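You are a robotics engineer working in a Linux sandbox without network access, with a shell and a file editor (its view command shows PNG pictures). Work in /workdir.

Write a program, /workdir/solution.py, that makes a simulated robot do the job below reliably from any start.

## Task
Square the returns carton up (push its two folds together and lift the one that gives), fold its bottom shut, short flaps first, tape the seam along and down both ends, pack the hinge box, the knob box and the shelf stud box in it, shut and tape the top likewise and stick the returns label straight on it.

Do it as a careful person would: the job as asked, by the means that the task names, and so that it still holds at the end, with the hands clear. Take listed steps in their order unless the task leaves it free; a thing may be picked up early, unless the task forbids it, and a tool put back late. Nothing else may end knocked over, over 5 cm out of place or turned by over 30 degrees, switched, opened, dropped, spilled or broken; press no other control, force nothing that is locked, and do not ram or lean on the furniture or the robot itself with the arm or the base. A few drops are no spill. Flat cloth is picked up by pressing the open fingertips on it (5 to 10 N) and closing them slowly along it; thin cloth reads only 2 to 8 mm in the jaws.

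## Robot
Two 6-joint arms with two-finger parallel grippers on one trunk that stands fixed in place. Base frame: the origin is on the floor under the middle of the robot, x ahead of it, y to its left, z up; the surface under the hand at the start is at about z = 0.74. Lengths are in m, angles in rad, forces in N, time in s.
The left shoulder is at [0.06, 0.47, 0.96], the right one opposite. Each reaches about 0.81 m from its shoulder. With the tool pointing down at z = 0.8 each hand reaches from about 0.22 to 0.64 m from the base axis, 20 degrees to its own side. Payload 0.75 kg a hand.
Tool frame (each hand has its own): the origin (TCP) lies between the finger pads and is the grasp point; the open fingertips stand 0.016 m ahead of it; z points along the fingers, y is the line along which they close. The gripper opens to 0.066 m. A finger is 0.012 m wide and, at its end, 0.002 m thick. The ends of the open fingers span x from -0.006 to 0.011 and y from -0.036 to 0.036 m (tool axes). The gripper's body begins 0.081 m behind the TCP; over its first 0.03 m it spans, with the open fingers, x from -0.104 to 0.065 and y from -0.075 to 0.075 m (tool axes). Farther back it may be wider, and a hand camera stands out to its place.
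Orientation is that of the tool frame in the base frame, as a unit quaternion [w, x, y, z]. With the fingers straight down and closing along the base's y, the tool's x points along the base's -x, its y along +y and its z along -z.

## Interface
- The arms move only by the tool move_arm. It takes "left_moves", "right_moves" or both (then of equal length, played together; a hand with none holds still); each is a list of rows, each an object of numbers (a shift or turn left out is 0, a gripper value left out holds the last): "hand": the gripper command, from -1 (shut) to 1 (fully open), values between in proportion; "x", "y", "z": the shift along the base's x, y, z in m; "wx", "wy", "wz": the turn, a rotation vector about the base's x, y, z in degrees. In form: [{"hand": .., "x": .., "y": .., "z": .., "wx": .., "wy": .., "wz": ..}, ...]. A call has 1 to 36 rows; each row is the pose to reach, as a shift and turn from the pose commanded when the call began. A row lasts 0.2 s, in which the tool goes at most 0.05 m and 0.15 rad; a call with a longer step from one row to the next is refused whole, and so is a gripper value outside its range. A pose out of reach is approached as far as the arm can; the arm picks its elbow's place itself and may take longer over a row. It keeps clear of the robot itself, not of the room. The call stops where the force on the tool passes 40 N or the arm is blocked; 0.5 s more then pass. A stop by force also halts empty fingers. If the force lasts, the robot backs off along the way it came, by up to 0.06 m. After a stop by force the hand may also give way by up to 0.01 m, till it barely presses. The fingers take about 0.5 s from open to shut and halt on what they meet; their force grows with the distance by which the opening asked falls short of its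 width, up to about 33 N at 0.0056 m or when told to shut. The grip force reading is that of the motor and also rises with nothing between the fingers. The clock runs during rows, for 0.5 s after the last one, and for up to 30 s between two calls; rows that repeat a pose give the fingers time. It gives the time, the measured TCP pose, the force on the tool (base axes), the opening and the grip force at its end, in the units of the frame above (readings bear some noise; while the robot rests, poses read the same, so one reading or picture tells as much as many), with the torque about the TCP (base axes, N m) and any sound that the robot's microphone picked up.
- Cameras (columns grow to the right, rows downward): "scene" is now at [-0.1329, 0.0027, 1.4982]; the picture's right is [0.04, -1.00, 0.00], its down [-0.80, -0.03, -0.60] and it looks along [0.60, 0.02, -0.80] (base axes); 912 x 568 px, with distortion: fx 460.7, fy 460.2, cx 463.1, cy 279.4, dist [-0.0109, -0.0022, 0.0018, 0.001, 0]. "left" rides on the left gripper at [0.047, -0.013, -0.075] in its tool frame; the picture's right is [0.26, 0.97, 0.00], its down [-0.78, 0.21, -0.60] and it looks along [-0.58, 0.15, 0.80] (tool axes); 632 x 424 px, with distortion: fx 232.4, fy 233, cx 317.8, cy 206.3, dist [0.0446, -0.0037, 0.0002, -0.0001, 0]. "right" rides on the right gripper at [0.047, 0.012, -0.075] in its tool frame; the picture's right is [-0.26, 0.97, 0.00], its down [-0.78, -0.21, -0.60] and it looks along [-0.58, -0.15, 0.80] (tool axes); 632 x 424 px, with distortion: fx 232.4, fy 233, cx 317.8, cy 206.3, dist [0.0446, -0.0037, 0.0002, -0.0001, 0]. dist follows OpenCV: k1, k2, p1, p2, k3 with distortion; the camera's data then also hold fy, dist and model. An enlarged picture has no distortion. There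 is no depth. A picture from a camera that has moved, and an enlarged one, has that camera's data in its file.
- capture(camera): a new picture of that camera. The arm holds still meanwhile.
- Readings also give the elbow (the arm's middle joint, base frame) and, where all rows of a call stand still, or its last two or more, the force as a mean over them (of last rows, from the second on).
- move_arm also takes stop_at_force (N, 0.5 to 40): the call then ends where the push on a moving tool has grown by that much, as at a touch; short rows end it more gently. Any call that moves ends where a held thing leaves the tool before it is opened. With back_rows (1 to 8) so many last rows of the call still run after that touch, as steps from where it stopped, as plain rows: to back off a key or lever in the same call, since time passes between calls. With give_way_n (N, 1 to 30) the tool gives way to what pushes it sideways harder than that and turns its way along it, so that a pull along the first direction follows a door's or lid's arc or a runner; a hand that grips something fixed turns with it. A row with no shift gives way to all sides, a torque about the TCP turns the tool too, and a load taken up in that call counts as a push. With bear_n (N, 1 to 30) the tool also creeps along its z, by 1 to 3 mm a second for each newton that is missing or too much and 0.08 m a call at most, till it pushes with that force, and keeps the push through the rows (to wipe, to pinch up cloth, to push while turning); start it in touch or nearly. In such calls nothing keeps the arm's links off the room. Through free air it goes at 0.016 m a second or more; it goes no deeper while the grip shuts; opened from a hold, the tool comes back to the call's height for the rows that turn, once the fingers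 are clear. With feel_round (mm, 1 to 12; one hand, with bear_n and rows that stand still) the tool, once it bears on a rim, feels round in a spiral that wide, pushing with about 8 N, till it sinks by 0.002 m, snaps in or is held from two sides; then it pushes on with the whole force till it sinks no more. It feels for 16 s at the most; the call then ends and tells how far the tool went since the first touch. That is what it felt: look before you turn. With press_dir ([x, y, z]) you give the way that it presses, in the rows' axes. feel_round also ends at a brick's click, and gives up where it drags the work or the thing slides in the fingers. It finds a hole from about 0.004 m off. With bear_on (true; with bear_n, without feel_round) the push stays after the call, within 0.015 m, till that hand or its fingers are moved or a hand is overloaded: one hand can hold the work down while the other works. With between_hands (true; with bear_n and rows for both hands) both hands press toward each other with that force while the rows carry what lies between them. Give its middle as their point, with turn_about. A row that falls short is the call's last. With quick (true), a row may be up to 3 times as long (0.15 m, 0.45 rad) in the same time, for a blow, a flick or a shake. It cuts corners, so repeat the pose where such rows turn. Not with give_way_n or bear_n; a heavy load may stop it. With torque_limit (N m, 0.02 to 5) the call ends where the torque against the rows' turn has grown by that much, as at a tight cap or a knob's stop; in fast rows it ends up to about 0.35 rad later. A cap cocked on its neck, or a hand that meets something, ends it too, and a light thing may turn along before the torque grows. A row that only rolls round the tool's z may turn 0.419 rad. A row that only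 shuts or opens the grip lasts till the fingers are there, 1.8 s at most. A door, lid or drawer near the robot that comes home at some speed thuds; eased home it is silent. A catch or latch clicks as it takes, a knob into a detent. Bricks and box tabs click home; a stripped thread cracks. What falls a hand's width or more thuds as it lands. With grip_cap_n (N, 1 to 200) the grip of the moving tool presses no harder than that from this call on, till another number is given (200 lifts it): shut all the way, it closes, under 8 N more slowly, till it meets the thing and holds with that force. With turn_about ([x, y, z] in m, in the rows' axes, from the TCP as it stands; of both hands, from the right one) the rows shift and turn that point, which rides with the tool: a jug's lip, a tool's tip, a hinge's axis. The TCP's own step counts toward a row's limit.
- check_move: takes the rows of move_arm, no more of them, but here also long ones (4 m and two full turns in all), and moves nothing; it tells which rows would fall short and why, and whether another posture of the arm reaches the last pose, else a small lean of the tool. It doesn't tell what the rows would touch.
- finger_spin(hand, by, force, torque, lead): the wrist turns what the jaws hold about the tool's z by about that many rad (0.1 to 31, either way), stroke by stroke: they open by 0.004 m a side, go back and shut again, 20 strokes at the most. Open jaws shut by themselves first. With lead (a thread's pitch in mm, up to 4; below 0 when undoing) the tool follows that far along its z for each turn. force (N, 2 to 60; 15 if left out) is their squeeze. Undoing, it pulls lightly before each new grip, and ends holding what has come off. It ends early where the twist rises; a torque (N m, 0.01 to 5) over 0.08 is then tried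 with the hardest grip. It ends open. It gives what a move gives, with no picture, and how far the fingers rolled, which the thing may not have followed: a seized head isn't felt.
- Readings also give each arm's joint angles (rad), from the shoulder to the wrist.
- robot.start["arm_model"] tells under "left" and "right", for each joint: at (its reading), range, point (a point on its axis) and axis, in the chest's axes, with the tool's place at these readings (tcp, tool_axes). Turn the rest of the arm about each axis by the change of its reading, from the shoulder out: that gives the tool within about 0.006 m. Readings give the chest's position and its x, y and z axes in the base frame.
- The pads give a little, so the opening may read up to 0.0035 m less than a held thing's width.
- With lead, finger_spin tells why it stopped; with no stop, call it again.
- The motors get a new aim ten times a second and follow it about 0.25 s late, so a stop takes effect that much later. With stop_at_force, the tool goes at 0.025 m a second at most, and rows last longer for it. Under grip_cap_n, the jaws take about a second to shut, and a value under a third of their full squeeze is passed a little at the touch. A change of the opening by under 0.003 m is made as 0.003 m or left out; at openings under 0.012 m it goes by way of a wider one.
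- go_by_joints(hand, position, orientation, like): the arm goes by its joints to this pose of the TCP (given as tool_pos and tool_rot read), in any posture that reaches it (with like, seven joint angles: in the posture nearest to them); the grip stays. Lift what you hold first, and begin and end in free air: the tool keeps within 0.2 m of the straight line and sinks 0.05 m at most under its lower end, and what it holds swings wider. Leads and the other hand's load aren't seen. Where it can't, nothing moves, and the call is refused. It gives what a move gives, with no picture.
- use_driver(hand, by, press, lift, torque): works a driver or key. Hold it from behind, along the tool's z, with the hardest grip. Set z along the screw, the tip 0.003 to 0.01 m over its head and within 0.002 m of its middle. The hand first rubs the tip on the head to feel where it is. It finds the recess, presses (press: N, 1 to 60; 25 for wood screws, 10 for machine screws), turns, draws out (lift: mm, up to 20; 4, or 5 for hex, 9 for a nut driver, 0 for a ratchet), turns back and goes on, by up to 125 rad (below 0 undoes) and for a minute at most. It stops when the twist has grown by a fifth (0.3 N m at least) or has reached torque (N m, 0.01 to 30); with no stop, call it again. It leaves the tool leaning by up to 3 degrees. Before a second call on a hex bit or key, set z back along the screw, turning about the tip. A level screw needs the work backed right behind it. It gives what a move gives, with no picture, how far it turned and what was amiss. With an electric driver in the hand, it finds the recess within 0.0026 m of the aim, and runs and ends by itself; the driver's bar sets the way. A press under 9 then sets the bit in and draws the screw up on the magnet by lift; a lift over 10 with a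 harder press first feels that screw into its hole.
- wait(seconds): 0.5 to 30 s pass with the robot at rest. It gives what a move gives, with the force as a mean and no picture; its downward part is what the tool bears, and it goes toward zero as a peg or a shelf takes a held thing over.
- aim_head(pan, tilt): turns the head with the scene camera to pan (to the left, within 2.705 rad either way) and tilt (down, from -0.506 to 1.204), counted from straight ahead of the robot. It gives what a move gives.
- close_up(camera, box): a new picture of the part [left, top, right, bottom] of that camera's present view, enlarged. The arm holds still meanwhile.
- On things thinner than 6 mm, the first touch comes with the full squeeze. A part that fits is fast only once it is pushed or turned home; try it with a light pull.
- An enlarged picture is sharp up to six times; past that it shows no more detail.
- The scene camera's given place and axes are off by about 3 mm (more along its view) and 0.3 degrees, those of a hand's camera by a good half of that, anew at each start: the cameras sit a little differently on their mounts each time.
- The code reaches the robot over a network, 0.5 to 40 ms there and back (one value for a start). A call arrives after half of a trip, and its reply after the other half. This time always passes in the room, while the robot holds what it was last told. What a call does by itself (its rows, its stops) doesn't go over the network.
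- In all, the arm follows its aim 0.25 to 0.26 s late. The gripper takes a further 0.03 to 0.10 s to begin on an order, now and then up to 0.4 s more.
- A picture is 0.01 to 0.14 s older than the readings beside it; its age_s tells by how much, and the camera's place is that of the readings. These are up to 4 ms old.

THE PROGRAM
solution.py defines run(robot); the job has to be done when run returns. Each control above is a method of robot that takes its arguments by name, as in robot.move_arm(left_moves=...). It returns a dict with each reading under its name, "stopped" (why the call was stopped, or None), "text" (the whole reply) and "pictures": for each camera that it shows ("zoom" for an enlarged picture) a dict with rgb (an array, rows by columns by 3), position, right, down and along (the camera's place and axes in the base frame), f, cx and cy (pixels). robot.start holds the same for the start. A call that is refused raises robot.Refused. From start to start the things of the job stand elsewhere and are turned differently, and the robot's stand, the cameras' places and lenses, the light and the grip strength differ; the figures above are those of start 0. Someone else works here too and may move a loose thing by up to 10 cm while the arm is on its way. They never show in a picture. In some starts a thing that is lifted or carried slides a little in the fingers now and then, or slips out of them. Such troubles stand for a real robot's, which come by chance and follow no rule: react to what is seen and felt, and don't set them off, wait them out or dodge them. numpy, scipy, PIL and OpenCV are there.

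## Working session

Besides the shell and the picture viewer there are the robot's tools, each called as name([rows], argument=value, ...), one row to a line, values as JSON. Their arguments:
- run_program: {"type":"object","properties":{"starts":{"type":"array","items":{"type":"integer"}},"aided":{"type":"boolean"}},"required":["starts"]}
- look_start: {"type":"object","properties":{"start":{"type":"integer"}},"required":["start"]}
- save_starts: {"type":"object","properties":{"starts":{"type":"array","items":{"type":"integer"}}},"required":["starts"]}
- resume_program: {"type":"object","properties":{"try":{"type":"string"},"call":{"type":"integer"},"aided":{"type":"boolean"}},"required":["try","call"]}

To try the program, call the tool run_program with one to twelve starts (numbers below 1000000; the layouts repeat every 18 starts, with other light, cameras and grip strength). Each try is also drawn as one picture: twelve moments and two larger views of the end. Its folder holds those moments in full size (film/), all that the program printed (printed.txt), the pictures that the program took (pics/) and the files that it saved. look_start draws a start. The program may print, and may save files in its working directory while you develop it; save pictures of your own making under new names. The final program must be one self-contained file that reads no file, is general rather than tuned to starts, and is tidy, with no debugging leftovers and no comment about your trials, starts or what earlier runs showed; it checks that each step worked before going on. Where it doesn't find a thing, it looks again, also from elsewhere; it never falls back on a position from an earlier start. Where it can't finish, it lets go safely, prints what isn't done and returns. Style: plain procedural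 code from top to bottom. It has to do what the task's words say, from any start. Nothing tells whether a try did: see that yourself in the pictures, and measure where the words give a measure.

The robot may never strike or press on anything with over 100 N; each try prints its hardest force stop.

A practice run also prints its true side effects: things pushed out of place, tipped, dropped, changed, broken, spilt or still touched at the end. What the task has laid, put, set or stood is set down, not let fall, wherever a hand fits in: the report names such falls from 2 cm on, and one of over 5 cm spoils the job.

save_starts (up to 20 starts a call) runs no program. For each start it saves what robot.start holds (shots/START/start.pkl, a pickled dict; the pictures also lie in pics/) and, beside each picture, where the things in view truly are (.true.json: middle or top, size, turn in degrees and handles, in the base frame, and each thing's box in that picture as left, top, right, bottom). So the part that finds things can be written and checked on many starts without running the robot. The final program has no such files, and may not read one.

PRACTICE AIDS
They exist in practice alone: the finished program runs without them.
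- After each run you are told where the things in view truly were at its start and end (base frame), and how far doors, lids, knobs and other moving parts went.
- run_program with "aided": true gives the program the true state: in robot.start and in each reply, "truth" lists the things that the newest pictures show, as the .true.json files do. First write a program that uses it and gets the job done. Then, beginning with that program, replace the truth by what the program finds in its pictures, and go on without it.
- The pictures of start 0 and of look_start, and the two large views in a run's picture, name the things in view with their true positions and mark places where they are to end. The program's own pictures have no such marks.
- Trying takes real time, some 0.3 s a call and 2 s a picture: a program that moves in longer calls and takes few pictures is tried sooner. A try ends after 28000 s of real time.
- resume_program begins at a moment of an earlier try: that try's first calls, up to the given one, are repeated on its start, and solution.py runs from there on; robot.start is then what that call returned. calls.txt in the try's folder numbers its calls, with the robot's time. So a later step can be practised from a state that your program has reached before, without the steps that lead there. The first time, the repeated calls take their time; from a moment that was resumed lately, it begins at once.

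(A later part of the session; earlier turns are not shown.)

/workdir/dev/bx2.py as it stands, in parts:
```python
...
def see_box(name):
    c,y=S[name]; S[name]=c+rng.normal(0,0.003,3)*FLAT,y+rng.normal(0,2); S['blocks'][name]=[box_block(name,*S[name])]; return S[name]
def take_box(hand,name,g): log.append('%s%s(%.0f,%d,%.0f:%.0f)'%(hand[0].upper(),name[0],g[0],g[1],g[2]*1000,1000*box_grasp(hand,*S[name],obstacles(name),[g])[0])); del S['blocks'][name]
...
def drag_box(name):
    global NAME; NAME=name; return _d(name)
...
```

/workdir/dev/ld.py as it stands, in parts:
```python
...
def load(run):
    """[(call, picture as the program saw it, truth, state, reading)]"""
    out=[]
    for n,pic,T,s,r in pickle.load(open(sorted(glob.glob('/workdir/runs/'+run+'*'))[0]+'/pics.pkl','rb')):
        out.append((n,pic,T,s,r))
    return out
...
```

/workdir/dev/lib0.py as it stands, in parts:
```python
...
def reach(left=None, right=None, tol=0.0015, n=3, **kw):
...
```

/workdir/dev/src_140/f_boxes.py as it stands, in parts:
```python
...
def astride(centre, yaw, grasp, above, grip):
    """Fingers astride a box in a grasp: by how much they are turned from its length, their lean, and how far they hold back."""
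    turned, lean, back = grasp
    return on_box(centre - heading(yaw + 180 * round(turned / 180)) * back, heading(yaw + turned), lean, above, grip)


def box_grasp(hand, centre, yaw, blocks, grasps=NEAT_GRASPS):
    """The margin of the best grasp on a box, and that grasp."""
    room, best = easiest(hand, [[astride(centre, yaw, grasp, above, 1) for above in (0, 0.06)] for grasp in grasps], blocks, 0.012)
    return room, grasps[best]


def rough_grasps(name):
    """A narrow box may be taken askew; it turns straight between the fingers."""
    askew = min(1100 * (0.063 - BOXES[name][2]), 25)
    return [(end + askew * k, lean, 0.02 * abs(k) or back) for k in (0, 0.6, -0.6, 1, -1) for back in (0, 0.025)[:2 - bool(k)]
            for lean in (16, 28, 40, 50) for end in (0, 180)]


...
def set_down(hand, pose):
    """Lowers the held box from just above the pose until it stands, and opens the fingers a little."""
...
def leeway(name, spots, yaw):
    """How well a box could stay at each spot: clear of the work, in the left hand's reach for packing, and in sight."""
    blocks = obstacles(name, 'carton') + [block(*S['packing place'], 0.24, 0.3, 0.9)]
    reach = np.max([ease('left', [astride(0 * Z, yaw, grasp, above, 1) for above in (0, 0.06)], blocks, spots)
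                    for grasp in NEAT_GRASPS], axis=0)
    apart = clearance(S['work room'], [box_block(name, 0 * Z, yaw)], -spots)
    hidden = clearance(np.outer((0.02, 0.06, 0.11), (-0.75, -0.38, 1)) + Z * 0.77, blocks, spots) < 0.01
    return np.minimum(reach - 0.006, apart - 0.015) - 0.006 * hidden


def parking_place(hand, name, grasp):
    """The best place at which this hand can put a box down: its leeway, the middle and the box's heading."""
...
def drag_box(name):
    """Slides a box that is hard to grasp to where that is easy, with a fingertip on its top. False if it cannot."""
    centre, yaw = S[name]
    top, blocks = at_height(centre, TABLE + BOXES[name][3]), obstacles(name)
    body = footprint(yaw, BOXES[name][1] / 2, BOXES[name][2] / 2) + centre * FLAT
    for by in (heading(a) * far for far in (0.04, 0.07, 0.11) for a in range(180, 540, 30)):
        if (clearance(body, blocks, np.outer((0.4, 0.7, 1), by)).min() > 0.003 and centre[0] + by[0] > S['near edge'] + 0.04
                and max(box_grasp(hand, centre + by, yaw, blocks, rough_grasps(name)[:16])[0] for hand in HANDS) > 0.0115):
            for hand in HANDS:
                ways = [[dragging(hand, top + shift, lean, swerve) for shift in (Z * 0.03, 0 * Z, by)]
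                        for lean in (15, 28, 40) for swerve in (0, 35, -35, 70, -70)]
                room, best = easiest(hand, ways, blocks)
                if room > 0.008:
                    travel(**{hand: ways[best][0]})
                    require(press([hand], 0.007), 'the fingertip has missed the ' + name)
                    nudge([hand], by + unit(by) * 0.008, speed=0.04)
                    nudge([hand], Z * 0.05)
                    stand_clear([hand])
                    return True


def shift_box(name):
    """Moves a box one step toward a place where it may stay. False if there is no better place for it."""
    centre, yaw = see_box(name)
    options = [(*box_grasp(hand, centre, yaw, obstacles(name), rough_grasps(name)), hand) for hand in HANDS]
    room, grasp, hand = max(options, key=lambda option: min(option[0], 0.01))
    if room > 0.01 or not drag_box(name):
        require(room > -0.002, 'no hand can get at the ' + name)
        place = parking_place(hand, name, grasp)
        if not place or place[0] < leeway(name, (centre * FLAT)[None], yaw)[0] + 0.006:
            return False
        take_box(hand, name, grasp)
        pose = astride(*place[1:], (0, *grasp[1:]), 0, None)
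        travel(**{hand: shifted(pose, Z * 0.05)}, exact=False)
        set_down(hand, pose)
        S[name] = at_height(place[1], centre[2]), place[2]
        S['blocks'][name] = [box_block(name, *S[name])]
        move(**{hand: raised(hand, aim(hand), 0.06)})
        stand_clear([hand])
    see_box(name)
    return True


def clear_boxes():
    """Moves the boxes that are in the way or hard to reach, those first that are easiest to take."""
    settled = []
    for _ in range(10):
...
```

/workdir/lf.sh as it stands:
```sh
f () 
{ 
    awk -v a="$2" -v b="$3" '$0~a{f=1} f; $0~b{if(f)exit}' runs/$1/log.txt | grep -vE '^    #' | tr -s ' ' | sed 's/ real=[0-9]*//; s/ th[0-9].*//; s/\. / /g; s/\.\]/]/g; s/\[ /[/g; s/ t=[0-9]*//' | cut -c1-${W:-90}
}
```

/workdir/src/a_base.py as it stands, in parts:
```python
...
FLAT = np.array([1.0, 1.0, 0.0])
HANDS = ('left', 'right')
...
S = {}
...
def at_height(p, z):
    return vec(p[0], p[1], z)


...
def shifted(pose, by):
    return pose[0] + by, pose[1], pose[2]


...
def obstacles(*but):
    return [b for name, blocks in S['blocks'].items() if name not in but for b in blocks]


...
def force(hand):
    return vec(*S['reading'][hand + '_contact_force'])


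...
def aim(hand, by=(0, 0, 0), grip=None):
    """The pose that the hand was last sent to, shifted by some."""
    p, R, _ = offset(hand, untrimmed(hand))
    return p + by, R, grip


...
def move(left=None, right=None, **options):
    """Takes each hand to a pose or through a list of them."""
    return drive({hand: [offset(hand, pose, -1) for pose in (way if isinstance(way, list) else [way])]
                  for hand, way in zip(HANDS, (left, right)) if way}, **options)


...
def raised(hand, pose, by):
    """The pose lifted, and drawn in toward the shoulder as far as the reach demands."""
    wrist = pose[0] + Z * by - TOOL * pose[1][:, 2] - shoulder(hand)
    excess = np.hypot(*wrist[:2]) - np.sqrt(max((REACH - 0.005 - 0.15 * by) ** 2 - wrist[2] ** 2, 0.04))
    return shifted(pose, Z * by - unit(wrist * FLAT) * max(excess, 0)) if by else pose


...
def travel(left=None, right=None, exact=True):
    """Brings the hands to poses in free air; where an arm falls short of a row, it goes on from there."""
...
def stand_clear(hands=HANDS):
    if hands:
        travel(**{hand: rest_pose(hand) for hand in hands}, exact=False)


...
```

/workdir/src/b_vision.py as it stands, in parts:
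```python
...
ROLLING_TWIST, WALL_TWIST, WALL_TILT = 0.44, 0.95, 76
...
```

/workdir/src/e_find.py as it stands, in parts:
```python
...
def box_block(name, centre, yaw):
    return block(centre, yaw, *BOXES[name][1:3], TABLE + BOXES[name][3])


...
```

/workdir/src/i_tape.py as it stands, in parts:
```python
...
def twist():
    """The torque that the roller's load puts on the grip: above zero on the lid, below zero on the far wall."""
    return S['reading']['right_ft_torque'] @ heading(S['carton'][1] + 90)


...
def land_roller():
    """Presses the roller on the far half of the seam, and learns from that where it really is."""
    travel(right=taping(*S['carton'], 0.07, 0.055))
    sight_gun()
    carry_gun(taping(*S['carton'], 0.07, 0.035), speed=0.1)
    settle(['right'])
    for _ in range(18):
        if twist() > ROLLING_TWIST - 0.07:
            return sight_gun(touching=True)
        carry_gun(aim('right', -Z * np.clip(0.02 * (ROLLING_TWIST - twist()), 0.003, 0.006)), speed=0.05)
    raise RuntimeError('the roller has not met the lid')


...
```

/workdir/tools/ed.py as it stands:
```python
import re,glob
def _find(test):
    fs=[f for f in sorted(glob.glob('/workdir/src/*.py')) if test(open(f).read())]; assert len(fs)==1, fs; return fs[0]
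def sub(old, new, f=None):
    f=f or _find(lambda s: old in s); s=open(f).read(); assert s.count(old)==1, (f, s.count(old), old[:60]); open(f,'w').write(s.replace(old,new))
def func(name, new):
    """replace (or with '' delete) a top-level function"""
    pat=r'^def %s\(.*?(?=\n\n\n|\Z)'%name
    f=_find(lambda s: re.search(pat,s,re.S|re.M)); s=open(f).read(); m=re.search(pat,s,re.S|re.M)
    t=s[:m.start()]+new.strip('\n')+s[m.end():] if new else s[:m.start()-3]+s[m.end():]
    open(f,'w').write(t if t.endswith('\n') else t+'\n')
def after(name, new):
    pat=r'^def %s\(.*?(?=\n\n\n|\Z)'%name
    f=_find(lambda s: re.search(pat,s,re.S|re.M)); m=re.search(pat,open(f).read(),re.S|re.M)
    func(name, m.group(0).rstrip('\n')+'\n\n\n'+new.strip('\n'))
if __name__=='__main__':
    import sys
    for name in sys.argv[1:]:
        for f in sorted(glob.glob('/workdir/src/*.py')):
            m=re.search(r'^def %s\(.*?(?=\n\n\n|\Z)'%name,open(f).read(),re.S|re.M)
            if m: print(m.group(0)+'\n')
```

```bash
cd /workdir && PYTHONPATH=tools python3 - <<'P'
from ed import *
sub("""    for _ in range(18):
        if twist() > ROLLING_TWIST - 0.07:""","""    for _ in range(30):
        if twist() > ROLLING_TWIST - 0.07 or force('right')[2] > 12:""")
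P
grep -n "^[A-Z_, ]* = " src/b_vision.py | cut -c1-170; . ./lf.sh; W=110 f 142_start30 'calibration' 'MARK 418'
```

```text
5:BOXES = {'hinge box': ('green', 0.1, 0.052, 0.038), 'knob box': ('yellow', 0.08, 0.045, 0.038),
8:PACKING = (('shelf stud box', -0.052, 0.004), ('hinge box', 0.014, 0), ('knob box', 0.003, 0.036))
9:NEAT_GRASPS = ((0, 16, 0), (180, 16, 0))
10:LABEL_LONG, LABEL_WIDE, LABEL_HEIGHT = 0.114, 0.076, TABLE + 0.075
13:HALF_LONG, HALF_WIDE, FLAP = 0.1135, 0.0785, 0.075
14:BOTTOM_UP, UPRIGHT = TABLE + 0.126, TABLE + 0.052
15:SEAM_SPOTS = np.linspace(-0.099, 0.099, 10)
18:ROLLER, ROLL, GUN_GRIP = vec(0.1415, -0.0505, 0), vec(0.036, 0.0085, 0), vec(-0.054, -0.0175, 0)
19:GUN_END, GUN_HALF, GUN_SAG = vec(-0.13, -0.0175, 0), 0.029, 0.015
20:GUN_AS_TAKEN = vec(-0.054, 0.0175, -0.013), np.diag([-1.0, 1, -1])
21:ROLLING_TWIST, WALL_TWIST, WALL_TILT = 0.44, 0.95, 76
22:NOSE = ROLLER + vec(0, -0.01, -GUN_HALF)
 calibration eye [1 -1 -2] [0.2 0.1 0.2] [0.1 0.1 0 -1 1.1 0.5] [-0 -0 0.1 -0.9 2 -1.3]
 label [0.574 0.045] 9 err [-4 -4] -0.5
 gun [0.491 -0.666] 3 err [-3 -1] -0.2 1
 hinge box #51 [0.501 -0.085] 30 err [-2 -3] -0.9
 knob box #52 [0.484 0.036] 85 err [-3 -2] -0.3
 shelf stud box #53 [0.355 -0.127] 16 err [-3 -3] -1.7
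 carton #55 [0.482 -0.336] -109.8 [] m0.86 err [-3 2] 0.1
 carton #56 [0.482 -0.336] -109.6 [] m0.86 err [-3 2] 0.3
MARK 56 get_bearings O[0.485 -0.338 0.746] y-109.9 t[0.9 -0.3 -0 ]
 knob box #57 [0.484 0.036] 85 err [-3 -2] -0.5
 MOVED #73 knob box [-30 7 0] 0 hand 0.04
 knob box #76 [0.446 0.043] 84 err [-2 -2] 0.2
MARK 76 shift_box O[0.485 -0.338 0.746] y-109.9 t[0.9 -0.3 -0 ]
 knob box #77 [0.446 0.044] 84 err [-2 -1] 0.1
 took knob box [180 16 0] #87 l[0.438 0.036 0.802] lag[6 -11 25] F[0 1 -3] o44 r[0.284 -0.624 1.034] lag[-3 -1
 box-tip [17 5 -8] 2
 knob box #100 [0.453 0.341] 31 err [-1 -2] -0.1
MARK 100 shift_box O[0.485 -0.338 0.746] y-109.9 t[0.9 -0.3 -0 ]
 shelf stud box #101 [0.355 -0.127] 16 err [-3 -3] -2.3
 took shelf stud box [0 16 0] #114 l[0.289 0.625 1.031] lag[-8 0 -1] F[3 2 1] o66 r[0.36 -0.131 0.805] lag[7 6
 box-tip [10 1 -3] 2
 shelf stud box #129 [0.374 -0.035] 59 err [-2 -3] -0.8
MARK 129 shift_box O[0.485 -0.338 0.746] y-109.9 t[0.9 -0.3 -0 ]
 shelf stud box #130 [0.374 -0.034] 59 err [-2 -2] -0.5
 took shelf stud box [180 16 0] #144 l[0.358 -0.036 0.797] lag[3 -11 24] F[0 0 -3] o41 r[0.285 -0.622 1.032] l
 box-tip [19 3 -5] 3
 shelf stud box #158 [0.375 0.259] -58 err [-1 -1] 0.7
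MARK 158 shift_box O[0.485 -0.338 0.746] y-109.9 t[0.9 -0.3 -0 ]
 hinge box #159 [0.501 -0.084] 31 err [-2 -2] 0.4
 took hinge box [0 16 0] #173 l[0.281 0.625 1.025] lag[0 0 5] F[0 0 -1] o66 r[0.505 -0.082 0.802] lag[6 7 22] 
 box-tip [15 0 25] 0
 STOP #174 stopped in row 1 (right hand): the held thing left the tool; the commanded pose is now the measured
Trying again, because the hinge box has slipped
 hinge box #190 [0.498 -0.086] 30 err [-3 -2] -1.0
 took hinge box [0 16 0] #203 l[0.282 0.624 1.029] lag[-1 1 1] F[2 2 2] o66 r[0.499 -0.092 0.798] lag[6 4 16] 
 box-tip [5 1 -5] 2
 hinge box #216 [0.417 -0.037] 31 err [-2 -2] -1.0
MARK 216 shift_box O[0.485 -0.338 0.746] y-109.9 t[0.9 -0.3 -0 ]
 hinge box #217 [0.417 -0.037] 32 err [-2 -2] 0.1
MARK 217 shift_box O[0.485 -0.338 0.746] y-109.9 t[0.9 -0.3 -0 ]
 carton #218 [0.482 -0.337] -109.7 [] m0.86 err [-3 2] 0.2
 choose to_square [0.46 -0.28] -80 -2
 carton #221 [0.48 -0.336] -109.6 [] m0.85 err [-4 2] 0.3
MARK 240 drag_flat O[0.461 -0.281 0.746] y-107.5 t[1 -0.3 -0 ]
 carton #241 [0.458 -0.279] -107.6 [] m0.94 err [-3 3] -0.1
 carton #245 [0.459 -0.277] -107.5 [] m0.97 err [-2 4] -0.0
MARK 267 drag_flat O[0.465 -0.285 0.746] y-79.0 t[1 0.2 -0 ]
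 carton #268 [0.46 -0.283] -79.2 [] m0.95 err [-5 2] -0.1
 MOVED #269 hinge box [10 18 0] 8 hand 0.04
 carton #272 [0.462 -0.292] -78.8 [] m0.96 err [-3 -7] 0.2
 carton #328 [0.438 -0.209] -79.9 [2] m0.96 err [-5 2] 0.4
Trying again, because the carton has stayed flat
 carton #335 [0.439 -0.21 ] -80.0 [] m0.96 
 choose to_square [0.42 -0.19] -90 -0
 carton #339 [0.438 -0.208] -80.0 [] m0.94 err [-5 3] 0.2
MARK 360 drag_flat O[0.422 -0.193 0.746] y-89.4 t[1 0 -0]
 carton #361 [0.417 -0.19 ] -89.3 [] m0.95 err [-5 3] 0.2
 carton #365 [0.417 -0.191] -89.4 [] m0.96 err [-4 2] 0.0
 carton #391 [0.407 -0.193] -90.7 [51] m0.97 err [-5 -26] -0.2
MARK 391 push_folds O[0.412 -0.166 0.8 ] y-90.6 t[1 -0 -0]
 carton #393 [0.407 -0.193] -90.5 [51] m0.97 err [-4 -26] 0.1
 choose to_stand [0.37 -0.24] -90 -2
 carton #396 [0.407 -0.193] -90.5 [] m0.96 err [-5 -26] 0.1
 MOVED #398 hinge box [3 38 0] -1 hand 0.29
MARK 402 stand_up O[0.342 -0.205 0.866] y-89.0 t[-0 -0 -1]
 carton #403 [0.34 -0.21] -89.5 [36 5 1 1 -1] m0.99 err [-2 -5] -0.5
 choose to_fold_short [0.38 -0.09] -90 -13
 carton #407 [0.34 -0.209] -89.6 [] m0.98 err [-2 -4] -0.6
 MOVED #410 hinge box [-8 43 0] -6 hand 0.23
 carton #418 [0.375 -0.089] -89.7 [92 1 -2 5 -0] m0.98 
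MARK 418 make_square 
```

```bash
cd /workdir && cat dev/pv.py | head -30; cat dev/pl3.py; cat dev/bx2.py; cat dev/ld.py
```

```text
import sys,pickle,glob,cv2,numpy as np
# pv.py cols width run:n run:n ...  -> m.png
cols,w=int(sys.argv[1]),int(sys.argv[2]); ims=[]; cache={}
for a in sys.argv[3:]:
    run,ns=a.split(':')
    if run not in cache: cache[run]=pickle.load(open(sorted(glob.glob('runs/%s*'%run))[0]+'/pics.pkl','rb'))
    for n in ns.split(','):
        it=min(cache[run],key=lambda p:abs(p[0]-int(n)))
        im=cv2.imdecode(it[1]['rgb'],1)[...,::-1]; im=cv2.resize(im,(w,int(w*im.shape[0]/im.shape[1])),interpolation=cv2.INTER_AREA).copy()
        cv2.putText(im,'%s #%d'%(run,it[0]),(4,14),0,0.45,(0,0,255),1); ims.append(im)
h=max(i.shape[0] for i in ims); ims=[np.pad(i,((0,h-i.shape[0]),(0,0),(0,0))) for i in ims]
while len(ims)%cols: ims.append(ims[0]*0)
cv2.imwrite('m.png',np.vstack([np.hstack(ims[i:i+cols]) for i in range(0,len(ims),cols)]))
import pickle,time,sys
exec(''.join(open('/workdir/src/'+f).read() for f in ('a_base.py','b_vision.py','c_poses.py','d_places.py'))+open('dev/why.py').read())
np.set_printoptions(precision=3,suppress=True,linewidth=190)
ROBOT=[block((-0.1, 0), 0, 0.57, 1.4, 0.83)] + [block(shoulder(hand), 0, 0.14, 0.14, 1.0) for hand in HANDS]
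L=pickle.load(open('dev/layouts.pkl','rb'))
def scene(l):
    c,a=l['label']; B={'robot':ROBOT,'leaflet':l['leaflet'],'feeder':[block(c+heading(a)*0.026,a,0.12,0.118,0.815),block(c,a,0.114,0.076,0.815)]}
    o,R=lying_gun(*l['gun']); y=l['gun'][2]
    B['gun']=[block(o+R@ROLL,y,0.1,0.1,0.8),block(o+R@vec(-0.09,-0.0175,0),y,0.13,0.024,0.79),block(o+R@vec(0.11,-0.035,0),y,0.09,0.06,0.8)]
    S['gun in hand']=GUN_AS_TAKEN; S['near edge']=l['near']; S['left edge']=l['left']; S['blocks']=B
if __name__=='__main__':
  for k in map(int,sys.argv[1:]) if sys.argv[1:] else range(18):
    l=L[k]; scene(l); here=vec(*l['flat'][:2],0); s='%2d'%k; t0=time.time()
    for n,needs,yaws in (('sq',to_square,(-90,-80,-100)),('st',to_stand,[-90]),('sh',to_fold_short,[-90]),('tO',to_turn(BOTTOM_UP,False),[0]),('B',to_shut(BOTTOM_UP),SEAM_YAWS),('tB',to_turn(BOTTOM_UP,True),[0]),('P',to_pack,SEAM_YAWS),('tU',to_turn(UPRIGHT,True),[0]),('T',to_tape(UPRIGHT),SEAM_YAWS),('L',to_label,SEAM_YAWS)):
        here,yaw,m=choose(needs,yaws,here,obstacles()); s+=' %s %2.0f,%3.0f,%d:%2.0f'%(n,here[0]*100,here[1]*100,yaw,m*1000)
    print(s,'%.1fs'%(time.time()-t0))
import sys,time
exec(open('/workdir/dev/ld.py').read()); exec(open('/workdir/dev/pl3.py').read().split("np.set_printoptions")[1].split('\n',1)[1].split("if __name__")[0])
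rng=np.random.default_rng(int(sys.argv[1])); log=[]
def see_box(name):
    c,y=S[name]; S[name]=c+rng.normal(0,0.003,3)*FLAT,y+rng.normal(0,2); S['blocks'][name]=[box_block(name,*S[name])]; return S[name]
def take_box(hand,name,g): log.append('%s%s(%.0f,%d,%.0f:%.0f)'%(hand[0].upper(),name[0],g[0],g[1],g[2]*1000,1000*box_grasp(hand,*S[name],obstacles(name),[g])[0])); del S['blocks'][name]
def nudge(hands,by,**k):
    if abs(by[2])<1e-6: S[NAME]=S[NAME][0]+by*0.85,S[NAME][1]; log.append('drag%s%s'%(NAME[0],np.round(by[:2]*100)))
_d=drag_box
def drag_box(name):
    global NAME; NAME=name; return _d(name)
for f in 'travel set_down move stand_clear let_go raised aim'.split(): globals()[f]=lambda *a,**k:None
press=lambda *a:True
def persist(f,*a): return f(*a)
for k in range(18):
    l=L[k]; scene(l); log.clear(); t0=time.time()
    note_carton(vec(*l['flat'][:2],TABLE),l['flat'][2],lying_panels(0,0,0,2))
    for n,b in l['boxes'].items(): S[n]=b; see_box(n)
    plan_work()
    if int(sys.argv[1]):
        n=list(BOXES)[rng.integers(3)]
        for _ in range(50):
            c=S[n][0]+heading(rng.uniform(0,360))*rng.uniform(0.04,0.1)
            if clearance(np.array(footprint(S[n][1],BOXES[n][1]/2,BOXES[n][2]/2))+c*FLAT,obstacles(n),np.zeros((1,3)))[0]>0.01 and c[0]>l['near']+0.04 and np.hypot(c[0],c[1])<0.64: S[n]=c,S[n][1]; see_box(n); log.append('[%s %s %.0f]'%(n[0],c[:2],S[n][1])); break
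    try: clear_boxes()
    except RuntimeError as e: log.append(str(e))
    print(k,*log,'=>',*['%s%.0f,%.0f:%.0f'%(n[0],*(S[n][0][:2]*100),1000*leeway(n,(S[n][0]*FLAT)[None],S[n][1])[0]) for n in BOXES],'%.0fs'%(time.time()-t0))
import pickle,sys,re,glob
exec(''.join(open(f).read() for f in sorted(glob.glob('/workdir/src/*.py'))))
np.set_printoptions(precision=3,suppress=True,linewidth=190)
def load(run):
    """[(call, picture as the program saw it, truth, state, reading)]"""
    out=[]
    for n,pic,T,s,r in pickle.load(open(sorted(glob.glob('/workdir/runs/'+run+'*'))[0]+'/pics.pkl','rb')):
        out.append((n,pic,T,s,r))
    return out
def ready(item):
    n,pic,T,s,r=item; S.update({'eye offsets':np.zeros(6),'joint offsets':{h:np.zeros(6) for h in HANDS}}); S.update(s); S['reading']=r
    p=dict(pic,rgb=cv2.imdecode(pic['rgb'],1)); cam='scene'
    if p['rgb'].shape[0]==424 and p['f']<300: cam=min(HANDS,key=lambda h:np.linalg.norm(vec(*r[h+'_tool_pos'])-p['position']))
    p=true_view(p,cam)
    if 'dist' not in p: p.update(rgb=cv2.resize(p['rgb'],None,fx=.5,fy=.5,interpolation=cv2.INTER_AREA),f=p['f']/2,cx=p['cx']/2-.25,cy=p['cy']/2-.25)
    w=s.get(cam+' wood')
    if w is None: w=wood_colour(p,at_height(measured(cam)[0],TABLE)+np.stack(np.meshgrid(*[np.arange(-.15,.15,0.005)]*2,0),-1)[:,:,0])
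    return sort_colours(p,w)
def pic(run,n): 
    it=[i for i in load(run) if i[0]==n][0]; return ready(it),it[2]
```

```bash
cd /workdir && PYTHONPATH=tools python3 - <<'P'
from ed import *
sub('''    """How well a box could stay at each spot: clear of the work, in the left hand's reach for packing, and in sight."""
''','''    """How well a box could stay at each spot: clear of the work, in the left hand's reach for packing, and in sight.

    Of the spots that are in the way, those are better from which the left hand can take it on.
    """
''')
sub("    return np.minimum(reach - 0.006, apart - 0.015) - 0.006 * hidden","    return np.minimum(reach - 0.006, apart - 0.015) - 0.006 * hidden + 2 * np.minimum(reach - 0.015, 0) * (apart < 0.015)")
sub('''def drag_box(name):
    """Slides a box that is hard to grasp to where that is easy, with a fingertip on its top. False if it cannot."""''','''def drag_box(name, takers):
    """Slides a box, with a fingertip on its top, to where one of these hands can grasp it easily. False if it cannot."""''')
sub("rough_grasps(name)[:16])[0] for hand in HANDS) > 0.0115)","rough_grasps(name)[:16])[0] for hand in takers) > 0.0115)")
sub('''                    stand_clear([hand])
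                    return True
''','''                    stand_clear([hand])
                    return True
    return False
''')
func('shift_box','''def shift_box(name):
    """Moves a box one step toward a place where it may stay. False if no hand can bring it to a better one."""
    centre, yaw = see_box(name)
    now, options, cramped = leeway(name, (centre * FLAT)[None], yaw)[0], [], []
    for hand in HANDS:
        room, grasp = box_grasp(hand, centre, yaw, obstacles(name), rough_grasps(name))
        place = room > -0.002 and parking_place(hand, name, grasp)
        cramped += [hand] * int(room < 0.01)
        if place and place[0] > now + 0.006:
            options.append((min(room, 0.01) + 0.1 * min(place[0], 0), hand, grasp, place))
    _, hand, grasp, place = max(options, key=lambda option: option[0], default=(None,) * 4)
    if hand and hand not in cramped or not (cramped and drag_box(name, cramped)):
        if not hand:
            return False
        take_box(hand, name, grasp)
        pose = astride(*place[1:], (0, *grasp[1:]), 0, None)
        travel(**{hand: shifted(pose, Z * 0.05)}, exact=False)
        set_down(hand, pose)
        S[name] = at_height(place[1], centre[2]), place[2]
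        S['blocks'][name] = [box_block(name, *S[name])]
        move(**{hand: raised(hand, aim(hand), 0.06)})
        stand_clear([hand])
    see_box(name)
    return True
''')
P
sed -i 's/^def drag_box(name):/def drag_box(name,t):/; s/return _d(name)/return _d(name,t)/' dev/bx2.py; nproc; (for s in 0 1 2; do timeout 560 python3 dev/bx2.py $s > /tmp/bx_$s.txt 2>&1 & done; wait); cut -c1-200 /tmp/bx_0.txt
```

```text
2
0 Lk(0,16,0:12) Ls(0,16,25:12) => h34,21:7 k31,44:25 s54,44:25 5s
1 Lk(0,16,0:12) Ls(0,16,0:12) => h26,25:12 k30,44:25 s43,44:25 5s
2 Lh(0,16,0:12) Lk(0,16,0:12) Ls(0,28,25:12) => h43,48:24 k41,34:25 s54,45:19 6s
3 Lh(0,16,0:12) Lk(180,16,0:12) Ls(0,16,0:12) => h43,54:25 k30,54:25 s31,42:25 6s
4 Lk(0,16,0:12) Lh(0,16,25:12) Ls(0,50,25:12) => h49,38:25 k40,44:24 s60,44:21 5s
5 Lh(0,16,0:12) Lk(0,16,0:12) Ls(0,28,0:12) => h45,44:25 k36,36:24 s53,36:25 5s
6 Lh(0,16,0:12) Lk(0,16,0:12) Ls(0,16,0:12) => h45,54:25 k37,42:25 s55,50:25 5s
7 Lh(0,16,0:12) dragk[2. 4.] Lk(0,28,0:12) Rs(0,40,25:12) Ls(-14,16,12:12) => h46,40:25 k52,30:25 s37,30:25 6s
8 Lh(0,16,0:12) Lk(0,16,0:12) Rs(-23,40,20:12) => h35,40:25 k47,36:25 s29,20:22 5s
9 Ls(0,28,25:12) Lh(173,50,12:12) Rk(200,40,20:12) Lk(180,16,0:12) => h48,28:25 k55,20:25 s39,34:25 6s
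10 Lk(168,50,12:12) dragh[-5.  0.] Lh(0,16,0:12) Rs(166,40,12:12) Ls(0,16,0:12) => h33,40:25 k27,26:25 s39,32:24 6s
11 Lk(0,16,0:12) Ls(23,40,20:11) => h31,29:25 k36,44:25 s48,44:25 5s
12 dragk[-5.  0.] Lk(180,16,0:12) Rs(0,16,0:12) Ls(23,28,20:12) Rh(0,16,0:12) dragh[0. 5.] Lh(-7,16,12:12) => h41,22:21 k45,34:25 s34,34:21 7s
13 Lh(0,16,0:12) Lk(180,16,0:12) Ls(-23,40,20:12) => h35,41:25 k27,28:25 s51,40:25 6s
14 Lh(180,16,0:12) Rs(0,40,0:12) Ls(0,16,0:12) => h30,44:25 k31,27:7 s37,36:25 6s
15 Lh(0,16,0:12) Ls(0,16,0:12) => h41,54:25 k37,37:15 s51,52:23 6s
16 Lk(0,16,0:12) Ls(0,16,25:12) dragh[ 4. -2.] Lh(0,16,0:12) => h28,38:25 k38,44:25 s44,36:25 7s
17 Lh(0,16,0:12) Lk(0,16,0:12) Ls(0,16,0:12) => h34,44:25 k38,34:25 s50,44:25 7s
```

```bash
cd /workdir && grep -hE '=>.*:-' /tmp/bx_*.txt | cut -c1-240; grep -h '^12' /tmp/bx_[12].txt | cut -c1-240; python3 dev/pl3.py 2>&1 | tail -3 | cut -c1-200
```

```text
12 [k [0.387 0.038] 87] Lk(0,16,0:12) Rs(0,16,0:12) Ls(157,40,20:12) Rh(0,16,0:12) dragh[-2.  4.] Lh(0,16,0:12) => h46,26:25 k39,33:24 s33,22:25 7s
12 dragk[-5.  0.] Lk(180,16,0:12) Rs(0,16,0:12) Ls(23,28,20:12) Rh(0,16,0:12) Rh(0,16,0:12) Rh(0,16,0:12) Rh(0,16,0:12) dragh[0. 5.] Lh(0,28,0:12) => h41,22:25 k45,34:25 s33,34:25 9s
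  File "<string>", line 1221, in margin
  File "<string>", line 1217, in to_label
NameError: name 'label_ways' is not defined. Did you mean: 'label_masks'?
```

```bash
cd /workdir && PYTHONPATH=tools python3 - <<'P'
from ed import *
func('shift_box','''def carry_box(name, hand, grasp):
    """Carries a box to the best place within this hand's reach. False if that is hardly better than where it is."""
    centre, yaw = S[name]
    now, place = leeway(name, (centre * FLAT)[None], yaw)[0], parking_place(hand, name, grasp)
    if not place or place[0] < now + 0.006 or place[0] < 0 and np.linalg.norm(place[1] - centre * FLAT) < 0.035:
        return False
    take_box(hand, name, grasp)
    pose = astride(*place[1:], (0, *grasp[1:]), 0, None)
    travel(**{hand: shifted(pose, Z * 0.05)}, exact=False)
    set_down(hand, pose)
    S[name] = at_height(place[1], centre[2]), place[2]
    S['blocks'][name] = [box_block(name, *S[name])]
    move(**{hand: raised(hand, aim(hand), 0.06)})
    stand_clear([hand])
    return True


def shift_box(name):
    """Moves a box one step toward a place where it may stay. False if no hand can bring it to a better one."""
    see_box(name)
    room, grasp = {}, {}
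    for hand in HANDS:
        room[hand], grasp[hand] = box_grasp(hand, *S[name], obstacles(name), rough_grasps(name))
    cramped = [hand for hand in HANDS if room[hand] < 0.01]
    moved = (any(carry_box(name, hand, grasp[hand]) for hand in HANDS if hand not in cramped)
             or cramped and drag_box(name, cramped)
             or any(carry_box(name, hand, grasp[hand]) for hand in cramped if room[hand] > -0.002))
    return bool(moved and see_box(name))
''')
P
sed -i "s/('a_base.py','b_vision.py','c_poses.py','d_places.py')/('a_base.py','b_vision.py','c_poses.py','d_places.py','k_label.py')/; s/S\['gun in hand'\]=GUN_AS_TAKEN;/S['gun in hand']=GUN_AS_TAKEN; S['label']=l['label']; S['misses']={'label':0,'flap':0};/" dev/pl3.py; python3 dev/pl3.py | cut -c1-200
```

```text
 0 sq 37,-21,-90:33 st 36,-21,-90:27 sh 35, -6,-90:25 tO 39, -6,0:29 B 39, -6,-20:40 tB 39, -5,0:25 P 36, -5,10:20 tU 43, -1,0:14 T 43, -1,-20:38 L 43, -1,-20:40 3.1s
 1 sq 39,-19,-90:26 st 39,-19,-90:29 sh 36, -5,-90:29 tO 39, -5,0:29 B 39, -5,-20:39 tB 39, -5,0:25 P 36, -5,10:20 tU 43,  0,0:16 T 40,  0,-20:28 L 41,  0,-20:28 2.9s
 2 sq 41, -9,-90:25 st 41, -9,-90:25 sh 42, -1,-90:25 tO 44,  0,0:25 B 44,  0,-20:30 tB 43,  0,0:20 P 43,  1,-10:13 tU 44,  0,0:18 T 44,  0,-20:40 L 44,  0,-20:35 2.8s
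 3 sq 35, -3,-80: 8 st 35, -3,-90:28 sh 35, -3,-90:25 tO 38, -1,0:25 B 38, -1,-20:28 tB 40, -1,0:26 P 34,  0,10:15 tU 42,  0,0:12 T 39,  0,-20:31 L 41,  0,-20:28 3.0s
 4 sq 39,-19,-90:33 st 40,-18,-90:25 sh 41, -2,-90:25 tO 43, -2,0:27 B 43, -2,-20:30 tB 42, -1,0:20 P 43,  1,-10:13 tU 44,  0,0:18 T 44,  0,-20:40 L 44,  0,-20:35 2.6s
 5 sq 43,-19,-90:26 st 41,-18,-90:26 sh 41, -2,-90:25 tO 43, -2,0:27 B 43, -2,-20:30 tB 42, -1,0:20 P 43,  1,-10:13 tU 43,  0,0:16 T 43,  0,-20:38 L 42,  0,-20:26 2.9s
 6 sq 36, -3,-90:25 st 36, -4,-90:29 sh 37, -4,-90:30 tO 39, -4,0:29 B 39, -4,-20:35 tB 39, -4,0:25 P 34, -1,10:15 tU 44,  0,0:18 T 44,  0,-20:40 L 44,  0,-20:35 3.3s
 7 sq 47,-21,-90:27 st 45,-15,-90:25 sh 46,  1,-90:25 tO 46,  0,0: 7 B 46,  0,-20:15 tB 45,  0,0: 2 P 43,  1,-10:13 tU 44,  0,0:18 T 44,  0,-20:25 L 44, -8,-20:25 2.9s
 8 sq 39,-21,-90:40 st 38,-20,-90:26 sh 36, -5,-90:25 tO 39, -5,0:29 B 39, -5,-20:39 tB 39, -5,0:25 P 36, -5,10:20 tU 42, -4,0:10 T 42, -4,-20:35 L 42, -6,-20:26 3.0s
 9 sq 36,-30,-100: 9 st 34,-22,-90:25 sh 35, -7,-90:14 tO 35, -8,0:-8 B 35, -8,-20:10 tB 36,-11,0:11 P 33, -3,10: 4 tU 36,-13,0: 4 T 33,-13,-30: 7 L 38, -8,-30: 9 2.9s
10 sq 36,-20,-80:20 st 36,-20,-90:35 sh 35, -7,-90:16 tO 40, -9,0:19 B 40, -9,-20:28 tB 36, -9,0:20 P 36, -5,10:19 tU 40, -9,0: 6 T 40, -9,-20:34 L 41, -9,-20:28 2.7s
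11 sq 39,-20,-90:28 st 38,-20,-90:26 sh 36, -5,-90:29 tO 39, -5,0:29 B 39, -5,-20:39 tB 39, -5,0:25 P 36, -5,10:20 tU 42, -3,0:10 T 42, -3,-20:35 L 42, -8,-20:26 2.9s
12 sq 46,-27,-80:26 st 41,-18,-90:26 sh 41, -2,-90:25 tO 41,-10,0: 7 B 43,-10,-10:27 tB 40, -8,0:-0 P 38, -5,0: 4 tU 40, -9,0: 6 T 40, -9,-20:30 L 41,-15,-20:28 2.6s
13 sq 36,-18,-80:20 st 36,-18,-90:40 sh 34, -7,-90:20 tO 40, -9,0:19 B 40, -9,-20:28 tB 36,-10,0:23 P 36, -5,10:19 tU 40, -9,0: 6 T 40, -9,-20:30 L 41, -9,-20:28 2.6s
14 sq 36,-14,-80:20 st 36,-14,-90:40 sh 36, -5,-90:29 tO 39, -5,0:29 B 39, -5,-20:39 tB 39, -5,0:25 P 36, -5,10:20 tU 42, -5,0: 9 T 41, -5,-20:30 L 41, -5,-20:28 2.7s
15 sq 45, -9,-90:26 st 43,-11,-90:28 sh 41, -2,-90:30 tO 42, -2,0:25 B 42, -2,-20:25 tB 42,  0,0:25 P 43,  1,-10:13 tU 44,  0,0:18 T 44,  0,-20:40 L 44,  0,-20:35 2.8s
16 sq 33, -7,-90:20 st 35, -7,-90:30 sh 36, -5,-90:29 tO 39, -7,0:26 B 39, -7,-20:40 tB 38, -7,0:25 P 36, -5,10:20 tU 41, -7,0: 7 T 41, -7,-20:33 L 41, -7,-20:28 2.7s
17 sq 40,-23,-90:26 st 41,-18,-90:26 sh 42, -1,-90:30 tO 43, -1,0:25 B 43, -1,-20:25 tB 43,  0,0:20 P 43,  1,-10:13 tU 44,  0,0:18 T 44,  0,-20:40 L 44,  0,-20:29 2.7s
```

```bash
cd /workdir && cat dev/why.py; . ./lf.sh; W=110 f 142_start27 'MARK 7[01][0-9] tape_seam' 'MARK 7[4-9]';  W=110 f 142_start30 'MARK 937' 'MARK 986'; python3 - <<'P'
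import pickle
L=pickle.load(open('dev/layouts.pkl','rb'))
for k in (7,9,10,12,13,16): print(k,L[k]['label'],L[k]['near'],[b.round(2) for b in L[k]['leaflet']],L[k]['gun'])
P
```

```text
def why(hand,poses,blocks=(),load=()):
    P=np.array([p[0] for p in poses]); q,reach=joints(hand,P,np.array([p[1] for p in poses]))
    m=np.array([UPPER+FORE-0.003-reach,reach-0.2,0.15*(3-np.abs(q[:,3])),0.15*(3-np.abs(q[:,5])),0.15*(2.17-q[:,4]),0.15*(q[:,4]-0.15),0.15*(1.21+BEND-q[:,1])])
    N=['far','near','q4','q6','q5hi','q5lo','q2']; pts=hand_points(poses,load)
    for i in range(len(poses)):
        j=m[:,i].argmin(); d=[distance(pts[i],[b]) for b in blocks]; k=int(np.argmin([x.min() for x in d])) if d else 0
        print(hand,i,N[j],'%.0f'%(m[j,i]*1000),('block %d pt %d %.0f'%(k,d[k].argmin(),d[k].min()*1000)) if d else '')
MARK 702 tape_seam 
 choose to_pack [0.33 -0.03] 10 4
 carton #703 [0.352 -0.058] -27.8 [] m0.97 
 choose to_turn [0.35 -0.12] 0 15
 choose to_lift [0.36 -0.06] 10 24
 carton #707 [0.352 -0.058] -28.1 [] m0.97 err [3 -1] -0.1
 stroke -> [0.35 -0.12] 3
 carton #718 [0.353 -0.113] 4.5 [] m0.97 err [0 1] 0.5
MARK 718 arrange O[0.353 -0.114 0.866] y4.0 t[-0 -0 -1]
 carton #722 [0.353 -0.113] 4.7 [] m0.97 err [-0 1] 0.7
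 STOP #728 stopped in row 1 (left hand): the force on the tool passed its limit at 40 N (the readings are from
 carton #729 [0.355 -0.031] 3.3 [-0 4 5 4] m0.96 err [-1 2] 0.3
 tape #730 ......... near wall False
MARK 730 turn_over O[0.357 -0.034 0.792] y-177.0 t[-0 -0 1]
 carton #731 [0.356 -0.031] 3.7 [1 4 4 3] m0.96 err [-1 2] 0.7
 carton #734 [0.349 -0.055] 9.6 [] m0.94 err [0 1] -0.4
 approach #734: truly (array([0.357, -0.034, 0.792]), np.float64(-177.0)) -> (array([0.349, -0.056, 0.792]), n
Trying again, because the carton has been moved
 carton #741 [0.35 -0.056] 9.6 [2 2 4 4] m0.97 
 carton #744 [0.35 -0.055] 10.0 [] m0.93 err [1 1] -0.0
MARK 747 spread_flaps O[0.346 -0.056 0.792] y-170.0 t[-0 -0 1]
MARK 937 tape_seam fb=90 
 choose to_pack [0.4 -0.03] -20 -11
 carton #938 [0.412 -0.171] -24.2 [] m0.97 fb=90 
 choose to_turn [0.38 -0.14] 0 -17
 choose to_lift [0.42 -0.21] -20 27
 carton #942 [0.413 -0.172] -23.9 [] m0.98 err [-1 -3] 0.1
 stroke -> [0.42 -0.21] -20
 carton #953 [0.422 -0.208] -23.8 [] m0.98 err [-1 -3] -0.8
MARK 953 arrange O[0.423 -0.205 0.866] y-23.0 t[-0 -0 -1]
 carton #957 [0.422 -0.208] -23.8 [] m0.98 err [-1 -3] -0.8
 SHORT #963 right hand out of reach, approached as far as the arm can: row 1 (row 1: joint 6 at its end (1 is 
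 carton #966 [0.425 -0.051] -34.0 [-4 7 5 -9] m0.91 err [6 -19] -6.9
 tape #967 ......... near wall False
MARK 967 turn_over O[0.419 -0.032 0.829] y152.9 t[-0.3 -0.4 0.9]
 carton #968 [0.425 -0.051] -33.4 [-5 7 5 -10] m0.91 err [6 -19] -6.3
 carton #972 [0.44 -0.025] -42.6 [] m0.89 err [8 8] -9.6
 approach #972: truly (array([0.419, -0.032, 0.829]), np.float64(152.91482557534334)) -> (array([0.432, -0.033
Trying again, because the carton has been moved
 carton #979 [0.424 -0.046] -33.3 [1 3 6 2] m0.98 
 carton #983 [0.423 -0.046] -33.3 [] m0.96 err [-2 -2] -0.3
MARK 986 spread_flaps O[0.428 -0.033 0.792] y148.0 t[-0 -0 1]
7 (array([0.66 , 0.116, 0.815]), 24.0) 0.3300000000000001 [array([ 0.89, -0.32, -2.99,  0.1 ,  0.23,  0.8 ]), array([ 0.91, -0.32, -2.99,  0.1 ,  0.23,  0.87]), array([ 0.94, -0.32, -2.99,  0.1 ,  0.23,  0.94]), array([ 0.96, -0.32, -2.99,  0.1 ,  0.23,  1.01])] (0.571, -0.606, -8.0, 1)
9 (array([0.365, 0.119, 0.815]), 36.0) 0.22500000000000003 [array([ 0.62, -0.27, -2.  ,  0.1 ,  0.22,  0.8 ]), array([ 0.64, -0.27, -2.  ,  0.1 ,  0.22,  0.87]), array([ 0.66, -0.28, -2.  ,  0.1 ,  0.22,  0.94]), array([ 0.69, -0.28, -2.  ,  0.1 ,  0.22,  1.01])] (np.float64(0.3563159010673319), np.float64(-0.6538713721574642), np.float64(-11.928786162157973), 1)
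10 (array([0.47 , 0.125, 0.815]), 0.0) 0.22500000000000003 [array([ 0.74, -0.26,  0.  ,  0.1 ,  0.22,  0.8 ]), array([ 0.76, -0.26,  0.  ,  0.1 ,  0.22,  0.87]), array([ 0.78, -0.26,  0.  ,  0.1 ,  0.22,  0.94]), array([ 0.81, -0.26,  0.  ,  0.1 ,  0.22,  1.01])] (np.float64(0.3977041113663532), np.float64(-0.5883157866847699), np.float64(9.624000567150862), 1)
12 (array([0.578, 0.049, 0.815]), 10.0) 0.2850000000000001 [array([ 0.79, -0.34,  8.  ,  0.1 ,  0.22,  0.8 ]), array([ 0.81, -0.33,  8.  ,  0.1 ,  0.22,  0.87]), array([ 0.83, -0.33,  8.  ,  0.1 ,  0.22,  0.94]), array([ 0.86, -0.33,  8.  ,  0.1 ,  0.22,  1.01])] (0.494, -0.665, 3.0, 1)
13 (array([0.47 , 0.125, 0.815]), 0.0) 0.22000000000000003 [array([ 0.72, -0.28,  0.  ,  0.1 ,  0.22,  0.8 ]), array([ 0.74, -0.28,  0.  ,  0.1 ,  0.22,  0.87]), array([ 0.76, -0.28,  0.  ,  0.1 ,  0.22,  0.94]), array([ 0.79, -0.28,  0.  ,  0.1 ,  0.22,  1.01])] (np.float64(0.38648914318322125), np.float64(-0.5778537278948173), np.float64(11.710271602971229), 1)
16 (array([0.535, 0.127, 0.815]), -8.0) 0.23000000000000004 [array([ 0.72, -0.28, -5.  ,  0.1 ,  0.22,  0.8 ]), array([ 0.74, -0.28, -5.  ,  0.1 ,  0.22,  0.87]), array([ 0.76, -0.28, -5.  ,  0.1 ,  0.22,  0.94]), array([ 0.79, -0.28, -5.  ,  0.1 ,  0.22,  1.01])] (np.float64(0.3885712452621752), np.float64(-0.47208143647247053), np.float64(13.091682256278975), 1)
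```

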